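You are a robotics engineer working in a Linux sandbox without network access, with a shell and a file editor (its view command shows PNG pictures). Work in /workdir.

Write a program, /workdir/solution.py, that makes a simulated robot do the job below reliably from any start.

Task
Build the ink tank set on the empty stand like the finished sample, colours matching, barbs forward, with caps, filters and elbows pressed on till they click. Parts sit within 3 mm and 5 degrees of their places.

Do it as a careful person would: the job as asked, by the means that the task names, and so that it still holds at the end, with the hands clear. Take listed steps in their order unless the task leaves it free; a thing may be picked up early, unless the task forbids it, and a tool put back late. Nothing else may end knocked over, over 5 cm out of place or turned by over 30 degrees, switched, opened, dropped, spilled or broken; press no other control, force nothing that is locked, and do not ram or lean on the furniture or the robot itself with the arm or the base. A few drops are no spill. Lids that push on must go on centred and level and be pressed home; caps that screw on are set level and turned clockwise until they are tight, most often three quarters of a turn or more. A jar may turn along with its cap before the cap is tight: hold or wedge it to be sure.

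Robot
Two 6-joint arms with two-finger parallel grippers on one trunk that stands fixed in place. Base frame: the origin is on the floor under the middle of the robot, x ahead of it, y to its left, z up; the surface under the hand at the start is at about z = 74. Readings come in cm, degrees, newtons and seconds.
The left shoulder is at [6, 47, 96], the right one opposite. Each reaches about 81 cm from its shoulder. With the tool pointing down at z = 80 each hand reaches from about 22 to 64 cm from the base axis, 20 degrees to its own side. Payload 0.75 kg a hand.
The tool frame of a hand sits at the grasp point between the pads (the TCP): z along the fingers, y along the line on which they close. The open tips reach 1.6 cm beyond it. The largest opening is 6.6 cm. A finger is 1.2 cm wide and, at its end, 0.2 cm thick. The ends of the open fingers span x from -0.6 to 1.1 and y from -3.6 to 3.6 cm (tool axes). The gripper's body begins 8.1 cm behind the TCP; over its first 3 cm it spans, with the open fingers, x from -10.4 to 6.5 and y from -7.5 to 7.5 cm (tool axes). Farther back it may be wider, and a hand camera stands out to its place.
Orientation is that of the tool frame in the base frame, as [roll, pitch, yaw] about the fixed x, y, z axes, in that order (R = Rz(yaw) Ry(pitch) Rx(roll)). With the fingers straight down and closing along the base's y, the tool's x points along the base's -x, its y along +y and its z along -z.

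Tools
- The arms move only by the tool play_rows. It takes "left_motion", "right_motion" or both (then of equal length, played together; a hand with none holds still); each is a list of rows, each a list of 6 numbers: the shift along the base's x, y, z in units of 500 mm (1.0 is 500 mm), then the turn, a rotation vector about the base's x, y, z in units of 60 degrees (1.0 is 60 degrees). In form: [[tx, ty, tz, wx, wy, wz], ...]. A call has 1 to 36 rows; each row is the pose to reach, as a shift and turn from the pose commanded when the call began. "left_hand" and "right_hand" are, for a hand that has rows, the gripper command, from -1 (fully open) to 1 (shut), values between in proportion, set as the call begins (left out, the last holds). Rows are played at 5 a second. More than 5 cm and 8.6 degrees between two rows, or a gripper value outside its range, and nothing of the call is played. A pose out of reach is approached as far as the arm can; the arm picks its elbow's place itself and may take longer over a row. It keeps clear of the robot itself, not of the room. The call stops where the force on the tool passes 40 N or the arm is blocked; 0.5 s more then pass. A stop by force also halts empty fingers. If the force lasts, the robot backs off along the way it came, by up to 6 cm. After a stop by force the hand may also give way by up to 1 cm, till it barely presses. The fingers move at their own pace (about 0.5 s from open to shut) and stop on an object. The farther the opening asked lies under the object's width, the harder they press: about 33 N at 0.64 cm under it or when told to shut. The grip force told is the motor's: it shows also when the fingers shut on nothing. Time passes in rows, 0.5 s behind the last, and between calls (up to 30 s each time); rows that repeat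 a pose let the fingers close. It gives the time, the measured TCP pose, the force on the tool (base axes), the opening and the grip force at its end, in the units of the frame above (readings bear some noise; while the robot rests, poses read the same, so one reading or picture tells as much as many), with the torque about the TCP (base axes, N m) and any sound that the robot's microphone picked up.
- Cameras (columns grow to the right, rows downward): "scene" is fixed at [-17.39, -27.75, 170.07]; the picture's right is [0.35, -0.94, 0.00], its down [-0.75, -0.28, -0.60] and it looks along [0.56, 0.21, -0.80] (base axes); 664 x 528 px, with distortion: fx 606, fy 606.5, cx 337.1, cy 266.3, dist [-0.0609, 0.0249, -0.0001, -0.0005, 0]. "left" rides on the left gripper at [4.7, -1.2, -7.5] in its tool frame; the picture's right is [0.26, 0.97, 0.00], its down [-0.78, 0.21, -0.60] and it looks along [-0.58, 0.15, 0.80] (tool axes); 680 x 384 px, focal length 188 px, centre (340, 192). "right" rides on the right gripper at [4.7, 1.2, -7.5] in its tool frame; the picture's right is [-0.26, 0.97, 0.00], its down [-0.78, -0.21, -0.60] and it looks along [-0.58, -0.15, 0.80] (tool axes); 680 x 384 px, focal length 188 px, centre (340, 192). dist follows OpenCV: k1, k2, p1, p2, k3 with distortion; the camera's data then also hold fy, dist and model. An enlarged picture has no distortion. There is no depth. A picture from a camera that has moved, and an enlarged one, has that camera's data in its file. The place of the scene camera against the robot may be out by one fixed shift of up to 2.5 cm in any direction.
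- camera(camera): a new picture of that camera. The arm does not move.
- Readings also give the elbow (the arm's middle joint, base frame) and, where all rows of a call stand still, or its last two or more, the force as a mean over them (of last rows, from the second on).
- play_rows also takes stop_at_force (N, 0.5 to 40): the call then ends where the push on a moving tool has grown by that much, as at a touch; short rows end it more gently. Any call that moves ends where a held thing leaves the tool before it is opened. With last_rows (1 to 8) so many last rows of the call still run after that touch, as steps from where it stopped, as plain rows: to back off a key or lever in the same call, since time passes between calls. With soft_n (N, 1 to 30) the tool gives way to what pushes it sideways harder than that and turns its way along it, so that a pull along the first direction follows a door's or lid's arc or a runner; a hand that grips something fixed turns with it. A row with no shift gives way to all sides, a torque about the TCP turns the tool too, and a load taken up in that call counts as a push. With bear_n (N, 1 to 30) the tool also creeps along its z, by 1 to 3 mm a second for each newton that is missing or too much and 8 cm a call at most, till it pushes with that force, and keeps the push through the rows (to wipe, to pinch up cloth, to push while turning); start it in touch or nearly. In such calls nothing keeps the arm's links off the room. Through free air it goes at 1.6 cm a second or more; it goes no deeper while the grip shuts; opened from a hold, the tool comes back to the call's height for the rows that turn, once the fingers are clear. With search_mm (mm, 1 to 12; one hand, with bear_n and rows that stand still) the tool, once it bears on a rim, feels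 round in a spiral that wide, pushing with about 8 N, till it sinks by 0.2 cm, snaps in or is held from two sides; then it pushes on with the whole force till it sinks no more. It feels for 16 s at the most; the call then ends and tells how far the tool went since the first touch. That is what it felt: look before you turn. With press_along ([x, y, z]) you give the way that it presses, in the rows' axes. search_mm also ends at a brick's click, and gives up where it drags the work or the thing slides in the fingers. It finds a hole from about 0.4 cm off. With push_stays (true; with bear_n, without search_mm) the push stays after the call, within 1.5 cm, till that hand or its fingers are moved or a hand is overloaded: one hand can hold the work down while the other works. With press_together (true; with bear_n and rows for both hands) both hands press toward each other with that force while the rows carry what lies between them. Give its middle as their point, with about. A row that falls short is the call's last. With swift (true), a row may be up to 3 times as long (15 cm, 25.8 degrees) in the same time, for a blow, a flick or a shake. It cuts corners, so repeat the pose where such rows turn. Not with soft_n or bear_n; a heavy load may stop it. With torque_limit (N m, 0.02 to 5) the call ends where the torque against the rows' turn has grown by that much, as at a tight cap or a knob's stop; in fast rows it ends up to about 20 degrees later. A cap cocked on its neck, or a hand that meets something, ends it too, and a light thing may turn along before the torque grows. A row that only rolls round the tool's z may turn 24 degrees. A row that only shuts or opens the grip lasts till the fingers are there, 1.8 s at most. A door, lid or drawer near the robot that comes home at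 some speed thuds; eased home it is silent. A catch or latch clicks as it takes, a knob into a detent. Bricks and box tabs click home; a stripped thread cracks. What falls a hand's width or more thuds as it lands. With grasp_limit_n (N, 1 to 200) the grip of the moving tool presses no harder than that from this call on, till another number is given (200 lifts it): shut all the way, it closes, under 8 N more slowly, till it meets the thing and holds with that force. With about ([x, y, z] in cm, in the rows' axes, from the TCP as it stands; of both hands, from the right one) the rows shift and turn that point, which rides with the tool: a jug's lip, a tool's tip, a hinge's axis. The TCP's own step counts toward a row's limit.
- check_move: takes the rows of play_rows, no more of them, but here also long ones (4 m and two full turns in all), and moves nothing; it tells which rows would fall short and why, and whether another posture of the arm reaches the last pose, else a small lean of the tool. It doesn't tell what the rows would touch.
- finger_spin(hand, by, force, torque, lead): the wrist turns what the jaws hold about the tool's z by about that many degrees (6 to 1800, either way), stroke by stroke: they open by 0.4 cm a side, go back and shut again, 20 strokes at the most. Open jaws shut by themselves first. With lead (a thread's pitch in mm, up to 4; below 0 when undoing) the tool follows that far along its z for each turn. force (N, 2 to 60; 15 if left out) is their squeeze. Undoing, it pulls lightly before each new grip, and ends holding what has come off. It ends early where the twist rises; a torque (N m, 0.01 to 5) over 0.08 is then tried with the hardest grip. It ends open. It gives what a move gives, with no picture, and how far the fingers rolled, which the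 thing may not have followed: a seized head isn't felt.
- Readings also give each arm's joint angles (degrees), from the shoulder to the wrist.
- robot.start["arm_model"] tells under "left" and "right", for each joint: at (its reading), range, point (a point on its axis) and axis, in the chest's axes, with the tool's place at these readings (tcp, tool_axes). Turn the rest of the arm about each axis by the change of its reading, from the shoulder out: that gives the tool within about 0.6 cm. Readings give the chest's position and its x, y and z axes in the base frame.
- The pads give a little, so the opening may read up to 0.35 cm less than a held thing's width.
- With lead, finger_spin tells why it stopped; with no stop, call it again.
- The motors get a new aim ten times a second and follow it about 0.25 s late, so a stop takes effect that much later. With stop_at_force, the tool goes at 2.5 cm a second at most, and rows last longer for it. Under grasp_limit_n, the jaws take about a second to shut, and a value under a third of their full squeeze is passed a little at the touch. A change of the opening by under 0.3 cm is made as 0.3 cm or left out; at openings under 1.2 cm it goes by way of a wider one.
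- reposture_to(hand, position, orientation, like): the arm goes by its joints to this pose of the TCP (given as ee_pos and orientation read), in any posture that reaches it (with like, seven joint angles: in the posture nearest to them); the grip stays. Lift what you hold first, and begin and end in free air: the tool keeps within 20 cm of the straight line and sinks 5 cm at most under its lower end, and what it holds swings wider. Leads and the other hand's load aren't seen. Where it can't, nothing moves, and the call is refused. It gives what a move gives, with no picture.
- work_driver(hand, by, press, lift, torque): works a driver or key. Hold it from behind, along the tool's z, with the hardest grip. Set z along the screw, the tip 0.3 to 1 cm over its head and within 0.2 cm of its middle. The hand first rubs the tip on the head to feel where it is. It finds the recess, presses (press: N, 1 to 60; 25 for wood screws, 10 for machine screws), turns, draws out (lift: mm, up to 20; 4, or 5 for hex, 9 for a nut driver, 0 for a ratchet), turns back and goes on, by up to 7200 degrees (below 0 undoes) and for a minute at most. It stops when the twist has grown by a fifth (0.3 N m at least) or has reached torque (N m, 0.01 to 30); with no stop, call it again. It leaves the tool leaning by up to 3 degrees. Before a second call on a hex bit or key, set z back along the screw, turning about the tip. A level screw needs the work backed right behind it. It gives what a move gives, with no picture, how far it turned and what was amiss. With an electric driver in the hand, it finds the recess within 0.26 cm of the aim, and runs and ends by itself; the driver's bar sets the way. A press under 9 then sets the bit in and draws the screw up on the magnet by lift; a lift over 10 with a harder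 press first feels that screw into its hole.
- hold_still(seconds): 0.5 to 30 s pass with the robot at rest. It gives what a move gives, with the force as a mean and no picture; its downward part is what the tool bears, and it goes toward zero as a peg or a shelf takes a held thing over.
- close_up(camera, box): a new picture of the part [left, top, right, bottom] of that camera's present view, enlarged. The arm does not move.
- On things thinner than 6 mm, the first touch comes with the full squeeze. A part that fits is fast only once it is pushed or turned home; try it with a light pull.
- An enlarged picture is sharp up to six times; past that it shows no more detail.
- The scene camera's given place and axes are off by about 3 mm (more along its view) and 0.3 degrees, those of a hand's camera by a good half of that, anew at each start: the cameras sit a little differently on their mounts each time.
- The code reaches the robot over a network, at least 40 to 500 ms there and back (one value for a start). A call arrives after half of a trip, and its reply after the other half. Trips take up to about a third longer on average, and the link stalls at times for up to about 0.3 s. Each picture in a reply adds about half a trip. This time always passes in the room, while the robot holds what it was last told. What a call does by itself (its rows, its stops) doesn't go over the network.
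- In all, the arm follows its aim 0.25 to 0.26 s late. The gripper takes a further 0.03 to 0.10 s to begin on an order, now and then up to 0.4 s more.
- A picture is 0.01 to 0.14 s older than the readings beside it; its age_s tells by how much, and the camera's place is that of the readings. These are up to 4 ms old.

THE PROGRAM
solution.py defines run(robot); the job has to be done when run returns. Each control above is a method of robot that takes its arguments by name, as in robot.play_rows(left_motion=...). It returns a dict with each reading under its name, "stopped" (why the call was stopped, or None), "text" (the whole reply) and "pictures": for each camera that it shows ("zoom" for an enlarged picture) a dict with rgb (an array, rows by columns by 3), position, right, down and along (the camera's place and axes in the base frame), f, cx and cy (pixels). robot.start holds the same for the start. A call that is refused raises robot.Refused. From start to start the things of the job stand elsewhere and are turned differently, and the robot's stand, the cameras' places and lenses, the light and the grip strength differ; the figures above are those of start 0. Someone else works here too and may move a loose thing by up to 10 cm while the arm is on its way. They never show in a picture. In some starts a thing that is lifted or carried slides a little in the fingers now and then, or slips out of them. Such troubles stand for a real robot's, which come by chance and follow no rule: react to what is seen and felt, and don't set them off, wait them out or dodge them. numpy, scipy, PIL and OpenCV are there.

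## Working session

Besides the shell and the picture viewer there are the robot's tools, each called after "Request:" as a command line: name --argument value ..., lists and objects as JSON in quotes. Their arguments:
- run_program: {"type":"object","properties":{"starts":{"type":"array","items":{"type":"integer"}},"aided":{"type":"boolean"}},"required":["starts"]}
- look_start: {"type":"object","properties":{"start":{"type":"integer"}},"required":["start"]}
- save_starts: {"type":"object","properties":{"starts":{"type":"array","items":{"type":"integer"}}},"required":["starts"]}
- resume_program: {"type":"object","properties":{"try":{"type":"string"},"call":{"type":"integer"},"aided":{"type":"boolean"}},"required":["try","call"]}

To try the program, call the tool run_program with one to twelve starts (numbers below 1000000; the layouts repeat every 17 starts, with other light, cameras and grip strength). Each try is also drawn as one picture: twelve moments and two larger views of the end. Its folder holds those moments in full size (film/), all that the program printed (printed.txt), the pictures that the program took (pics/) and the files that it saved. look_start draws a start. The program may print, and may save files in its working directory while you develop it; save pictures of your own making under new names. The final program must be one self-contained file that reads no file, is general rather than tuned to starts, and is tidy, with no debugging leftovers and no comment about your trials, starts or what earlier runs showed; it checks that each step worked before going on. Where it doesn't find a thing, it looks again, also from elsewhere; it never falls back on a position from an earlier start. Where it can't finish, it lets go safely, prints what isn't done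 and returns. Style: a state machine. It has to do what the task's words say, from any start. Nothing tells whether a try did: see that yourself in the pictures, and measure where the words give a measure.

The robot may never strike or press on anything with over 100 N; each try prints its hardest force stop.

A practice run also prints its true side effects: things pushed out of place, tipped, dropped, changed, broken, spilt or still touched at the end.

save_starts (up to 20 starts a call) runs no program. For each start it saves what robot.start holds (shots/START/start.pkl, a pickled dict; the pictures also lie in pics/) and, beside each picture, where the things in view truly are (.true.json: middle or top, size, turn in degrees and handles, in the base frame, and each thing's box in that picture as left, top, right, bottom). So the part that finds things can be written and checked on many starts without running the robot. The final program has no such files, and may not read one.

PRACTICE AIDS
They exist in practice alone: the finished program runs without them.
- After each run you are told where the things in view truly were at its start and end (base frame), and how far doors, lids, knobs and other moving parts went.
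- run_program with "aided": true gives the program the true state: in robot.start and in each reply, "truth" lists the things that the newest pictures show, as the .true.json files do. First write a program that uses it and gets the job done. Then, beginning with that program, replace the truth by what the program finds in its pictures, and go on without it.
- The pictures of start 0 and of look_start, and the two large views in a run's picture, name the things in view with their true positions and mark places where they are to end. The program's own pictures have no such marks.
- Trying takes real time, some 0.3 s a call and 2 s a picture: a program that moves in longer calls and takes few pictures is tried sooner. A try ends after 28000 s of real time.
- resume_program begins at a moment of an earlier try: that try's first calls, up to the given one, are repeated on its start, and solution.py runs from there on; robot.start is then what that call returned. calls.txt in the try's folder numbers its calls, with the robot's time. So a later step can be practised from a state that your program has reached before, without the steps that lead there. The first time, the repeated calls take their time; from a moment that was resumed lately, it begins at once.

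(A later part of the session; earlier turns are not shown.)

```bash
cd /workdir && ls && wc -l src/*.py && cat mklib.sh mk.sh
```

```text
dev.py
dv.py
e10.py
e11.py
e5.py
e6.py
e7.py
e8.py
e9.py
ed.py
fake.py
jl.py
lib.py
mk.sh
mklib.sh
mont.py
old
pics
runs
shapecal.py
shots
solution.py
spy.py
src
start0
sv.py
t10.py
t11.py
t12.py
t13.py
t14.py
t7.py
t8.py
t9.py
tmp
xlib.py
xp.py
  101 src/a_base.py
   63 src/b_kin.py
  135 src/c_shape.py
  171 src/d_models.py
  188 src/e_view.py
  190 src/f_arm.py
   40 src/g_cal.py
   95 src/h_bench.py
  103 src/i_sight.py
   97 src/k_plan.py
  206 src/m_main.py
 1389 total
#!/bin/sh
cd /workdir && cat src/[a-z]_*.py > lib.py
#!/bin/sh
# mk.sh [exp.py] [rundir call [state]]  -> dev solution.py
cd /workdir; ./mklib.sh; cat lib.py spy.py dev.py $1 > solution.py
if [ -n "$2" ]; then echo "STATE='$(grep "^$3 $4" runs/$2/states.txt | head -1)'" >> solution.py; fi; python3 -c "import solution"
```

```bash
cd /workdir && cat src/a_base.py src/b_kin.py src/c_shape.py src/d_models.py
```

```text
import collections
import functools
import itertools

import cv2
import numpy as np
from scipy.spatial import ConvexHull
from scipy.spatial.transform import Rotation

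# ----------------------------------------------------------------------------
# Poses. Lengths are in cm; a pose is a 4 x 4 matrix, or a stack of them. A step
# is a shift followed by a rotation vector in radians.
# ----------------------------------------------------------------------------

DEG = np.pi / 180
EX, EY, EZ = np.eye(3)
norm, inv = np.linalg.norm, np.linalg.inv


def unit(v):
    return v / np.maximum(norm(v, axis=-1, keepdims=True), 1e-12)


def pose(rotation=np.eye(3), position=(0, 0, 0)):
    T = np.zeros(np.broadcast_shapes(np.shape(rotation)[:-2], np.shape(position)[:-1]) + (4, 4))
    T[..., :3, :3], T[..., :3, 3], T[..., 3, 3] = rotation, position, 1
    return T


def shift(x=0.0, y=0.0, z=0.0):
    return pose(position=np.stack(np.broadcast_arrays(x, y, z), -1))


def turn(axis, degrees):
    """Turn about the axis 'x', 'y' or 'z'."""
    i, j = {"x": (1, 2), "y": (2, 0), "z": (0, 1)}[axis]
    angle = np.radians(degrees)
    T = np.zeros(angle.shape + (4, 4)) + np.eye(4)
    T[..., i, i] = T[..., j, j] = np.cos(angle)
    T[..., j, i], T[..., i, j] = np.sin(angle), -np.sin(angle)
    return T


def apply(T, points):
    points = np.asarray(points, float)
    if points.ndim == 1:
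        return T[..., :3, :3] @ points + T[..., :3, 3]
    return points @ T[..., :3, :3].swapaxes(-1, -2) + T[..., None, :3, 3]


def nudged(T, step):
    """T shifted by the step, and turned by it about its own origin."""
    step = np.array(step, float)
    rotation = Rotation.from_rotvec(step[..., 3:].reshape(-1, 3)).as_matrix().reshape(step.shape[:-1] + (3, 3))
    return pose(rotation @ T[..., :3, :3], T[..., :3, 3] + step[..., :3])


def step_between(A, B):
    """The step for which nudged(A, step) is B."""
    way = B[..., :3, 3] - A[..., :3, 3]
    rotation = B[..., :3, :3] @ A[..., :3, :3].swapaxes(-1, -2)
    return np.concatenate([way, Rotation.from_matrix(rotation.reshape(-1, 3, 3)).as_rotvec().reshape(way.shape)], -1)


def doubt(cm, degrees):
    """Covariance of a step from its standard deviations, one or three of each."""
    return np.diag(np.r_[np.ones(3) * cm, np.ones(3) * degrees * DEG] ** 2)


def carried(covariance, frame, point):
    """The covariance of a step of frame, in its own axes, as that of a step about point."""
    A = np.kron(np.eye(2), frame[:3, :3])
    A[:3, 3:] = np.cross(frame[:3, :3].T, point - frame[:3, 3]).T
    return A @ covariance @ A.T


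def heading(v):
    return np.arctan2(v[..., 1], v[..., 0]) / DEG


def yaw_of(T):
    return heading(T[..., :3, 0])


def tilt_of(T):
    return np.arccos(np.clip(T[..., 2, 2], -1, 1)) / DEG


def wrap(degrees):
    return (degrees + 180) % 360 - 180


def standing(x, y, z, yaw):
    return shift(x, y, z) @ turn("z", yaw)


def grid(*axes):
    """Every combination of the axes' values, as one flat array for each axis."""
    return [a.ravel() for a in np.meshgrid(*axes, indexing="ij")]


# ----------------------------------------------------------------------------
# Kinematics of one arm, from its shoulder. Joint readings are in degrees: waist,
# shoulder, elbow, forearm roll, wrist, hand roll. errors says how the real arm
# differs from its readings, in units of ERROR_SCALE.
# ----------------------------------------------------------------------------

UPPER_ARM, FOREARM, HAND_LENGTH = np.hypot(30, 6), 30.0, 20.0
CRANK = np.arctan2(6, 30) / DEG
JOINT_LOW = np.array([-100, -60, 24, -110, 10, -173])
JOINT_HIGH = np.array([100, 68, 170, 110, 124, 173])
ERROR_SCALE = np.r_[1.5, 1.5, 1.5, 4, 3, 3,           # joint zeros
                    0, 0.15, 0.3, 1, 1, 0,            # sag per N m
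                    0.5, 0.5,                         # link lengths
                    0.5, 0.5, 0.5, 0.6 * DEG, 0.6 * DEG, 0,  # seat of the arm
                    0.3, 0.3, 0.3, DEG, DEG, 0]       # seat of the hand
NO_ERRORS = 0 * ERROR_SCALE


def loads(q):
    """The torques of the arm's weight on its joints, in N m."""
    _, shoulder, elbow, roll, wrist, _ = np.moveaxis(q * DEG, -1, 0)
    out, up = np.sin(shoulder + elbow), np.cos(shoulder + elbow)
    on_elbow = 3.9 * out + 0.84 * (out * np.cos(wrist) + up * np.sin(wrist) * np.cos(roll))
    return np.stack([0 * up, 6.8 * np.sin(shoulder + CRANK * DEG) + on_elbow, on_elbow,
                     -0.84 * out * np.sin(wrist) * np.sin(roll),
                     0.84 * (up * np.sin(wrist) + out * np.cos(wrist) * np.cos(roll)), 0 * up], -1)


def chain(q, errors=NO_ERRORS):
    """The tool's pose at the joint readings q."""
    zero, sag, stretch, seat, hand = np.split(errors * ERROR_SCALE, [6, 12, 14, 20], -1)
    a = np.moveaxis(q + zero + sag * loads(q), -1, 0)
    return (nudged(pose(), seat) @ turn("z", a[0])
            @ turn("y", a[1] + CRANK) @ shift(z=UPPER_ARM + stretch[..., 0])
            @ turn("y", a[2] - CRANK) @ shift(z=FOREARM + stretch[..., 1])
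            @ turn("z", a[3]) @ turn("y", a[4]) @ turn("z", a[5]) @ nudged(shift(z=HAND_LENGTH), hand))


def joints_for(T, errors=NO_ERRORS):
    """Joint readings (elbow up, wrist bent down) for a tool pose; NaN where it is too far."""
    zero, sag, stretch, seat, hand = np.split(errors * ERROR_SCALE, [6, 12, 14, 20])
    upper, fore = stretch + (UPPER_ARM, FOREARM)
    wrist = inv(nudged(pose(), seat)) @ T @ inv(nudged(shift(z=HAND_LENGTH), hand))
    w = wrist[..., :3, 3]
    cosine = ((w * w).sum(-1) - upper ** 2 - fore ** 2) / (2 * upper * fore)
    bend = np.arccos(np.where(abs(cosine) < 1, cosine, np.nan))
    slope = (np.arctan2(norm(w[..., :2], axis=-1), w[..., 2])
             - np.arctan2(fore * np.sin(bend), upper + fore * cosine))
    M = turn("y", -(slope + bend) / DEG) @ turn("z", -heading(w)) @ wrist
    a = np.stack([heading(w) * DEG, slope, bend, np.arctan2(M[..., 1, 2], M[..., 0, 2]),
                  np.arccos(np.clip(M[..., 2, 2], -1, 1)), np.arctan2(M[..., 2, 1], -M[..., 2, 0])], -1)
    q = unloaded = a / DEG + (0, -CRANK, CRANK, 0, 0, 0) - zero
    for _ in range(3):
        q = unloaded - sag * loads(q)
    return q


def strain(q):
    """0 for an easy posture, growing toward the joints' limits, infinite beyond them."""
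    room = np.nan_to_num(np.minimum(q - JOINT_LOW, JOINT_HIGH - q), nan=-1) / (10, 10, 25, 60, 30, 15)
    return np.where(room.min(-1) > 0, (np.maximum(1 - room, 0) ** 2).sum(-1), np.inf)


# ----------------------------------------------------------------------------
# Shapes: points on the edges that a camera can see, and convex solids.
# ----------------------------------------------------------------------------

def corners(low, high):
    return np.array(list(itertools.product(*zip(low, high))), float)


class Shape:
    def __init__(self, spacing=0.25):
        self.spacing = spacing
        self.sharp = np.zeros((0, 6))    # point, direction
        self.curved = np.zeros((0, 12))  # axis point, axis, radius, slope, side, outward
        self.solids = []                 # planes (normal, offset) of each convex solid
        self.vertices = np.zeros((0, 3))

    def _along(self, length):
        count = max(1, int(length / self.spacing + 0.537))
        return ((np.arange(count) + 0.5) / count)[:, None]

    def solid(self, points):
        planes = np.unique(np.round(ConvexHull(points).equations, 5), axis=0)
        self.solids.append(planes)
        self.vertices = np.vstack([self.vertices, points])
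        self.low, self.high = self.vertices.min(0), self.vertices.max(0)
        self.middle = (self.low + self.high) / 2
        self.radius = norm(self.vertices - self.middle, axis=1).max()
        return self

    def block(self, low, high):
        return self.solid(corners(low, high))

    def line(self, a, b):
        a, b = np.array(a, float), np.array(b, float)
        points = a + self._along(norm(b - a)) * (b - a)
        self.sharp = np.vstack([self.sharp, np.c_[points, np.tile(unit(b - a), (len(points), 1))]])

    def frame(self, low, high):
        """The edges of a box, or of a rectangle if the box is flat."""
        for a, b in itertools.combinations(np.unique(corners(low, high), axis=0), 2):
            if np.count_nonzero(a != b) == 1:
                self.line(a, b)

    def ring(self, T, radius, height):
        angle = 2 * np.pi * self._along(max(2 * np.pi * radius, 14 * self.spacing))
        c, s = np.cos(angle), np.sin(angle)
        points = apply(T, np.c_[radius * c, radius * s, height + 0 * c])
        self.sharp = np.vstack([self.sharp, np.c_[points, np.c_[-s, c, 0 * c] @ T[:3, :3].T]])

    def flanks(self, a, b, ra, rb, outward=(0, 0, 0)):
        """The two outlines of a cone; with outward, only those on that quarter of it."""
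        for t, side in itertools.product(self._along(norm(b - a))[:, 0], (-1, 1)):
            row = np.r_[a + t * (b - a), unit(b - a), ra + t * (rb - ra), (rb - ra) / norm(b - a), side, outward]
            self.curved = np.vstack([self.curved, row])

    def turned(self, T, profile, smooth=()):
        """A round body about the z axis of T, from its (radius, height) profile; smooth corners show no edge."""
        angle = np.arange(16) * np.pi / 8
        circle = np.c_[np.cos(angle), np.sin(angle), 0 * angle]
        for radius, height in np.delete(profile, np.array(smooth, int), 0):
            self.ring(T, radius, height)
        for (ra, ha), (rb, hb) in zip(profile, profile[1:]):
            self.flanks(apply(T, ha * EZ), apply(T, hb * EZ), ra, rb)
        return self.solid(np.vstack([apply(T, r * circle + h * EZ) for r, h in profile]))

    def rounded_box(self, low, high, radius):
        inner = corners(np.add(low, radius), np.subtract(high, radius))
        sides = np.sign(inner - inner.mean(0))
        for i, j in itertools.combinations(range(8), 2):
            if np.count_nonzero(sides[i] != sides[j]) == 1:
                self.flanks(inner[i], inner[j], radius, radius, unit(sides[i] + sides[j]))
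        return self.solid(np.vstack([inner + radius * sides * axis for axis in np.eye(3)]))

    def include(self, other, T):
        """Add another shape at pose T."""
        for name in ("sharp", "curved"):
            rows = getattr(other, name).copy()
            rows[:, :3] = apply(T, rows[:, :3])
            for k in range(3, rows.shape[1], 6):
                rows[:, k:k + 3] = rows[:, k:k + 3] @ T[:3, :3].T
            setattr(self, name, np.vstack([getattr(self, name), rows]))
        self.solid(apply(T, other.vertices))
        self.solids[-1:] = [planes @ inv(T) for planes in other.solids]
        return self

    def hides(self, points, eye, grow=-0.004):
        """Which of the points cannot be seen from eye."""
        hidden = np.zeros(len(points), bool)
        for planes in self.solids:
            at_point = points @ planes[:, :3].T + planes[:, 3] - grow
            rate = planes[:, :3] @ eye + planes[:, 3] - grow - at_point
            cross = -at_point / np.where(rate == 0, 1e-12, rate)
            enter = np.where(rate < 0, cross, 0).max(1, initial=0)
            leave = np.where(rate >= 0, cross, 1).min(1, initial=1)
            hidden |= enter < leave
        return hidden

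    def distance(self, points):
        """A lower bound of each point's distance; negative inside."""
        return np.min([(points @ planes[:, :3].T + planes[:, 3]).max(1) for planes in self.solids], axis=0)

    def nearest(self, points, limit=4.0):
        """The distance of the nearest of the points, up to limit."""
        close = ((points > self.low - limit) & (points < self.high + limit)).all(1)
        return self.distance(points[close]).min(initial=limit)

    def box(self, margin=0.0):
        return corners(self.low - margin, self.high + margin)

    def surface(self):
        """Points spread over the outside."""
        step = 4 * self.spacing
        points = np.stack(grid(*(np.linspace(a, b, int((b - a) / step) + 2) for a, b in zip(self.low, self.high))), 1)
        distance = self.distance(points)
        points = np.vstack([self.vertices, points[(distance < 0.3 * step) & (distance > -0.7 * step)]])
        return points[np.unique(np.round(2 * points / step), axis=0, return_index=True)[1]]

    def outline(self, eye):
        """Points and directions of all edges as seen from eye, and which of them show."""
        centre, axis, outward = self.curved[:, :3], self.curved[:, 3:6], self.curved[:, 9:]
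        radius, slope, side = (self.curved[:, k:k + 1] for k in (6, 7, 8))
        height = ((eye - centre) * axis).sum(1, keepdims=True)
        across = eye - centre - height * axis
        cosine = (radius + slope * height) / np.maximum(norm(across, axis=1, keepdims=True), 1e-9)
        sine = side * np.sqrt(np.maximum(1 - cosine ** 2, 0))
        normal = cosine * unit(across) + sine * np.cross(axis, unit(across))
        real = (abs(cosine[:, 0]) < 0.97) & (((normal * outward).sum(1) > 0.707) | ~outward.any(1))
        points = np.vstack([self.sharp[:, :3], centre + radius * normal])
        directions = np.vstack([self.sharp[:, 3:], unit(axis + slope * normal)])
        shows = np.r_[np.ones(len(self.sharp), bool), real]
        shows[shows] = ~self.hides(points[shows], eye)
        return points, directions, shows


# ----------------------------------------------------------------------------
# The things of the job. Each has its origin under its middle (the stand: under
# the middle of its row of pockets), z up, and its front toward -x.
# ----------------------------------------------------------------------------

COLOURS = ("black", "blue", "red", "yellow")
SLOT_Y = dict(zip(COLOURS, (6.0, 2.0, -2.0, -6.0)))


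def stand_shape(W=8.14, D=2.945, F=5.78, B=0.2, L=1.317, H=2.754, px=2.65, py=1.853, floor=0.62, pegx=4.437, pr=0.25, pt=0.2, ph=2.166, lw=1.658, l0=0.365, l1=1.248):
    s = Shape(0.25)
    s.block((-F, -W, B), (-D, W, L)).block((-D, -W, B), (D, W, floor))
    s.block((-D, -W, B), (-px, W, H)).block((px, -W, B), (D, W, H))
    walls = [-W] + [y + d for y in sorted(SLOT_Y.values()) for d in (-py, py)] + [W]
    for a, b in zip(walls[::2], walls[1::2]):
        s.block((-D, a, B), (D, b, H))
    section = [(-F, B), (-F, L), (-D, L), (-D, H), (D, H), (D, B)]
    for (x, z), (x2, z2) in zip(section, section[1:] + section[:1]):
        s.line((x, -W, z), (x, W, z))
        for y in (-W, W):
            s.line((x, y, z), (x2, y, z2))
    for y in SLOT_Y.values():
        s.frame((-px, y - py, floor), (px, y + py, H))
        s.frame((-F, y - lw, l0), (-F, y + lw, l1))
        s.include(Shape(0.12).turned(shift(-pegx, y), [(pr, L), (pr, ph - 0.16), (pt, ph)], [1]), pose())
    return s


def tank_shape(X=2.6, Y=1.8, H=8.1, r=0.22, nx=1.35, vx=1.46, nr=0.5, vr=0.28, nt=0.42, vt=0.2, top=9.6, vtop=9.6, i0=0.18, i1=7.03, ix=2.47, iy=1.66):
    s = Shape(0.25).rounded_box((-X, -Y, 0), (X, Y, H), r)
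    for side in (-1, 1):
        s.frame((-ix, side * Y, i0), (ix, side * Y, i1))
        s.frame((side * X, -iy, i0), (side * X, iy, i1))
    s.include(Shape(0.1).turned(shift(-nx), [(nr, H), (nr, top - 0.16), (nt, top)], [1]), pose())
    return s.include(Shape(0.1).turned(shift(vx), [(vr, H), (vr, vtop - 0.16), (vt, vtop)], [1]), pose())


def plate_shape(X=2.8, Y=8.05, H=0.75, nx=1.35, vx=1.46, nr=0.59, vr=0.39, hx=0.39, hy=1.12, top=2.25, r=0.25):
    s = Shape(0.25).block((-X, -Y, 0), (X, Y, H))
    s.frame((-X, -Y, 0), (X, Y, H))
    for y in SLOT_Y.values():
        s.ring(shift(-nx, y), nr, H)
        s.ring(shift(vx, y), vr, H)
    return s.include(Shape(0.12).rounded_box((-hx, -hy, H - r), (hx, hy, top), r), pose())


def cap_shape(R=0.8, h=1.5, r=0.62, H=1.7):
    return Shape(0.08).turned(pose(), [(R, 0), (R, h), (r, H)])


def filter_shape(r0=0.6, h0=1.0, R=0.85, h1=1.9, h3=2.04, n0=0.21, nr=0.176, H=2.62):
    s = Shape(0.08).turned(pose(), [(r0, 0), (r0, h0)])
    s.turned(pose(), [(R, h0), (R, h1)])
    return s.turned(pose(), [(n0, h3), (nr, H)])


def elbow_shape(R=0.65, h=0.9, c=0.64, c0=0.8, H=2.0, r=0.18, bz=1.4, br=0.24, b1=1.25, b2=1.75, r1=0.3, r2=0.175):
    s = Shape(0.08).turned(pose(), [(R, 0), (R, h)])
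    s.rounded_box((-c, -c, c0), (c, c, H), r)
    barb = shift(z=bz) @ turn("y", -90)
    return s.turned(barb, [(br, c), (br, b1)]).turned(barb, [(r1, b1), (r2, b2)])


def finger_shape(x0=-0.145, x1=0.855, t=0.171, a0=-0.365, a1=0.194, inner=0.105, outer=0.443, y0=-0.015, b1=0.199):
    """The finger on the +y side, in the tool frame, with the gripper shut."""
    s = Shape(0.1)
    tip = np.array([(x0, y0, 1.6), (x1, y0, 1.6), (x1, y0 + t, 1.6), (x0, y0 + t, 1.6)])
    rise = np.array([(a0, inner, -1), (a1, inner, -1), (b1, outer, -1), (a0, outer, -1)])
    for k in range(4):
        s.line(tip[k], tip[k - 1])
        s.line(tip[k], tip[k] + 4.0 * rise[k])
    return s.solid(np.vstack([tip, tip + 7.5 * rise]))


TABLE = 74.0
STAND = stand_shape()
SHAPES = {"tank": tank_shape(), "plate": plate_shape(), "cap": cap_shape(), "filter": filter_shape(),
          "elbow": elbow_shape()}
FINGER = finger_shape().block((-1.8, 0.5, -9), (3.0, 2.6, -4.2))
FINGERTIP = np.array([0.36, 0, 1.6])
HAND = (Shape().block((-4, -7.5, -13), (4, 7.5, -8.1)).block((-10.4, -3.5, -14), (6.5, 3.5, -8.1))
        .block((3.2, -2.8, -9), (6.3, 2.8, -6.2)).block((-3.5, -4, -23), (3.5, 4, -13)))
TRUNK = Shape(0.45).block((12, -60, 78), (15, 60, 84))

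# The workplace, measured from the stand: where the hands keep out, and where loose parts can be.
FIXTURES = [Shape(0.45).block((8.5, -4, 4), (12, 5, 45)),    # monitor
            Shape(0.45).block((15, -60, 0), (17, 55, 20)),   # back of the desk
            Shape(0.45).block((-30, -65, 0), (15, -63, 30)),  # wall
            Shape(0.3).block((4, -17.5, 0), (10, -11.5, 6)),  # funnel
            Shape(0.3).block((3.3, -39.2, 0), (11, -31.2, 10)),  # glass
            Shape(0.3).block((4, -53, 0), (15, -43, 4.5)),   # socket
            Shape(0.3).block((3.5, 33, 0), (15, 54, 7))]     # printer's tray
SAMPLE_ZONE = Shape(0.45).block((-5, 9, 8), (12, 33, 14.3))
TANK_ZONE = Shape(0.45).block((-26, -12, 9), (8, 50, 9.6))


@functools.lru_cache(8)
def fingers(gap):
    return Shape().include(FINGER, shift(y=gap / 2)).include(FINGER, shift(y=-gap / 2) @ np.diag([1.0, -1, 1, 1]))


def gripping(point, yaw, lean):
    """The tool with its fingertips at point, leaning from the vertical so that it points toward yaw."""
    return pose(position=point) @ turn("z", yaw) @ turn("y", 180 - lean) @ shift(*-FINGERTIP)


class Kind:
    """A kind of part: how it can be gripped, how it can lie, and where it goes on the stand.

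    holds: (point, yaws, greatest lean, width, cost). rests: turns from upright that it can lie in.
    seat: x and z of its place on the stand; entry: how far above that it meets its counterpart.
    """

    def __init__(self, name, holds, rests, seat, entry, is_round=False, clicks=False, post=None):
        self.name, self.shape, self.seat, self.entry = name, SHAPES[name], seat, entry
        self.is_round, self.clicks, self.post = is_round, clicks, post
        self.spins = turn("z", np.arange(0, 360, 15 if is_round else 360))
        self.rests = np.array([shift(z=-apply(T, self.shape.vertices)[:, 2].min()) @ T for T in [pose()] + rests])
        grasps = [(gripping(point, yaw, lean) @ shift(z=BITE), width, cost)
                  for point, yaws, most, width, cost in holds for yaw in yaws for lean in range(-most, most + 1, 5)]
        self.grasps, self.widths, self.costs = (np.array(column) for column in zip(*grasps))


def post_shape(radius):
    """What shows of a neck or a vent above the plate."""
    return Shape(0.05).turned(pose(), [(radius, -0.75), (radius, 0.75)]).block((-1, -1, -0.8), (1, 1, 0))


BITE = 0.25
SIDEWAYS, BACKWARD = [turn("x", 90), turn("x", -90)], [turn("y", 90)]
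TANK = Kind("tank", [((0, 0, 7.0), (-90, 90), 170, 5.2, 0.0), ((0, 0, 7.0), (0, 180), 170, 3.6, 0.0),
                     ((-1.35, 0, 8.9), range(0, 360, 15), 50, 0.97, 1.5)],
            SIDEWAYS + BACKWARD + [turn("y", -90)], (0, 0.42), 2.13)
PLATE = Kind("plate", [((0, 0, 1.5), (-90, 90), 60, 0.78, 0.0), ((0, 0, 1.85), (0, 180), 60, 2.24, 0.5)],
             [], (0, 8.52), 1.5)
CAP = Kind("cap", [((0, 0, 0.9), (0,), 180, 1.6, 0.0)], BACKWARD + [turn("y", 180)], (-1.35, 9.27), 0.75,
           is_round=True, clicks=True, post=post_shape(0.487))
FILTER = Kind("filter", [((0, 0, 1.5), (0,), 170, 1.7, 0.0)], BACKWARD, (1.46, 9.27), 0.75,
              is_round=True, clicks=True, post=post_shape(0.278))
ELBOW = Kind("elbow", [((0, 0, 1.4), (0, 180), 180, 1.3, 0.0), ((0, 0, 0.6), (-90, 90), 170, 1.3, 2.5)],
             SIDEWAYS + BACKWARD + [turn("y", 180)], (-4.425, 1.2), 0.84, clicks=True)
KINDS = (TANK, PLATE, CAP, FILTER, ELBOW)


class Slot:
    """A place in the set. T is its pose on the stand."""

    def __init__(self, kind, colour, y):
        self.kind, self.colour, self.T = kind, colour, shift(kind.seat[0], y, kind.seat[1])

    def __str__(self):
        return f"{self.colour} {self.kind.name}"


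def all_slots():
    """The places of the set, in the order of building."""
    def row(kind, colour=None):
        return [Slot(kind, colour or name, SLOT_Y[name]) for name in ("red", "blue", "yellow", "black")]

    return row(TANK) + [Slot(PLATE, "black", 0)] + row(CAP) + row(FILTER, "white") + row(ELBOW)


@functools.lru_cache(4)
def set_shape(slots):
    """The stand with those places filled."""
    shape = Shape().include(STAND, pose())
    for slot in slots:
        shape.include(slot.kind.shape, slot.T)
    return shape
```

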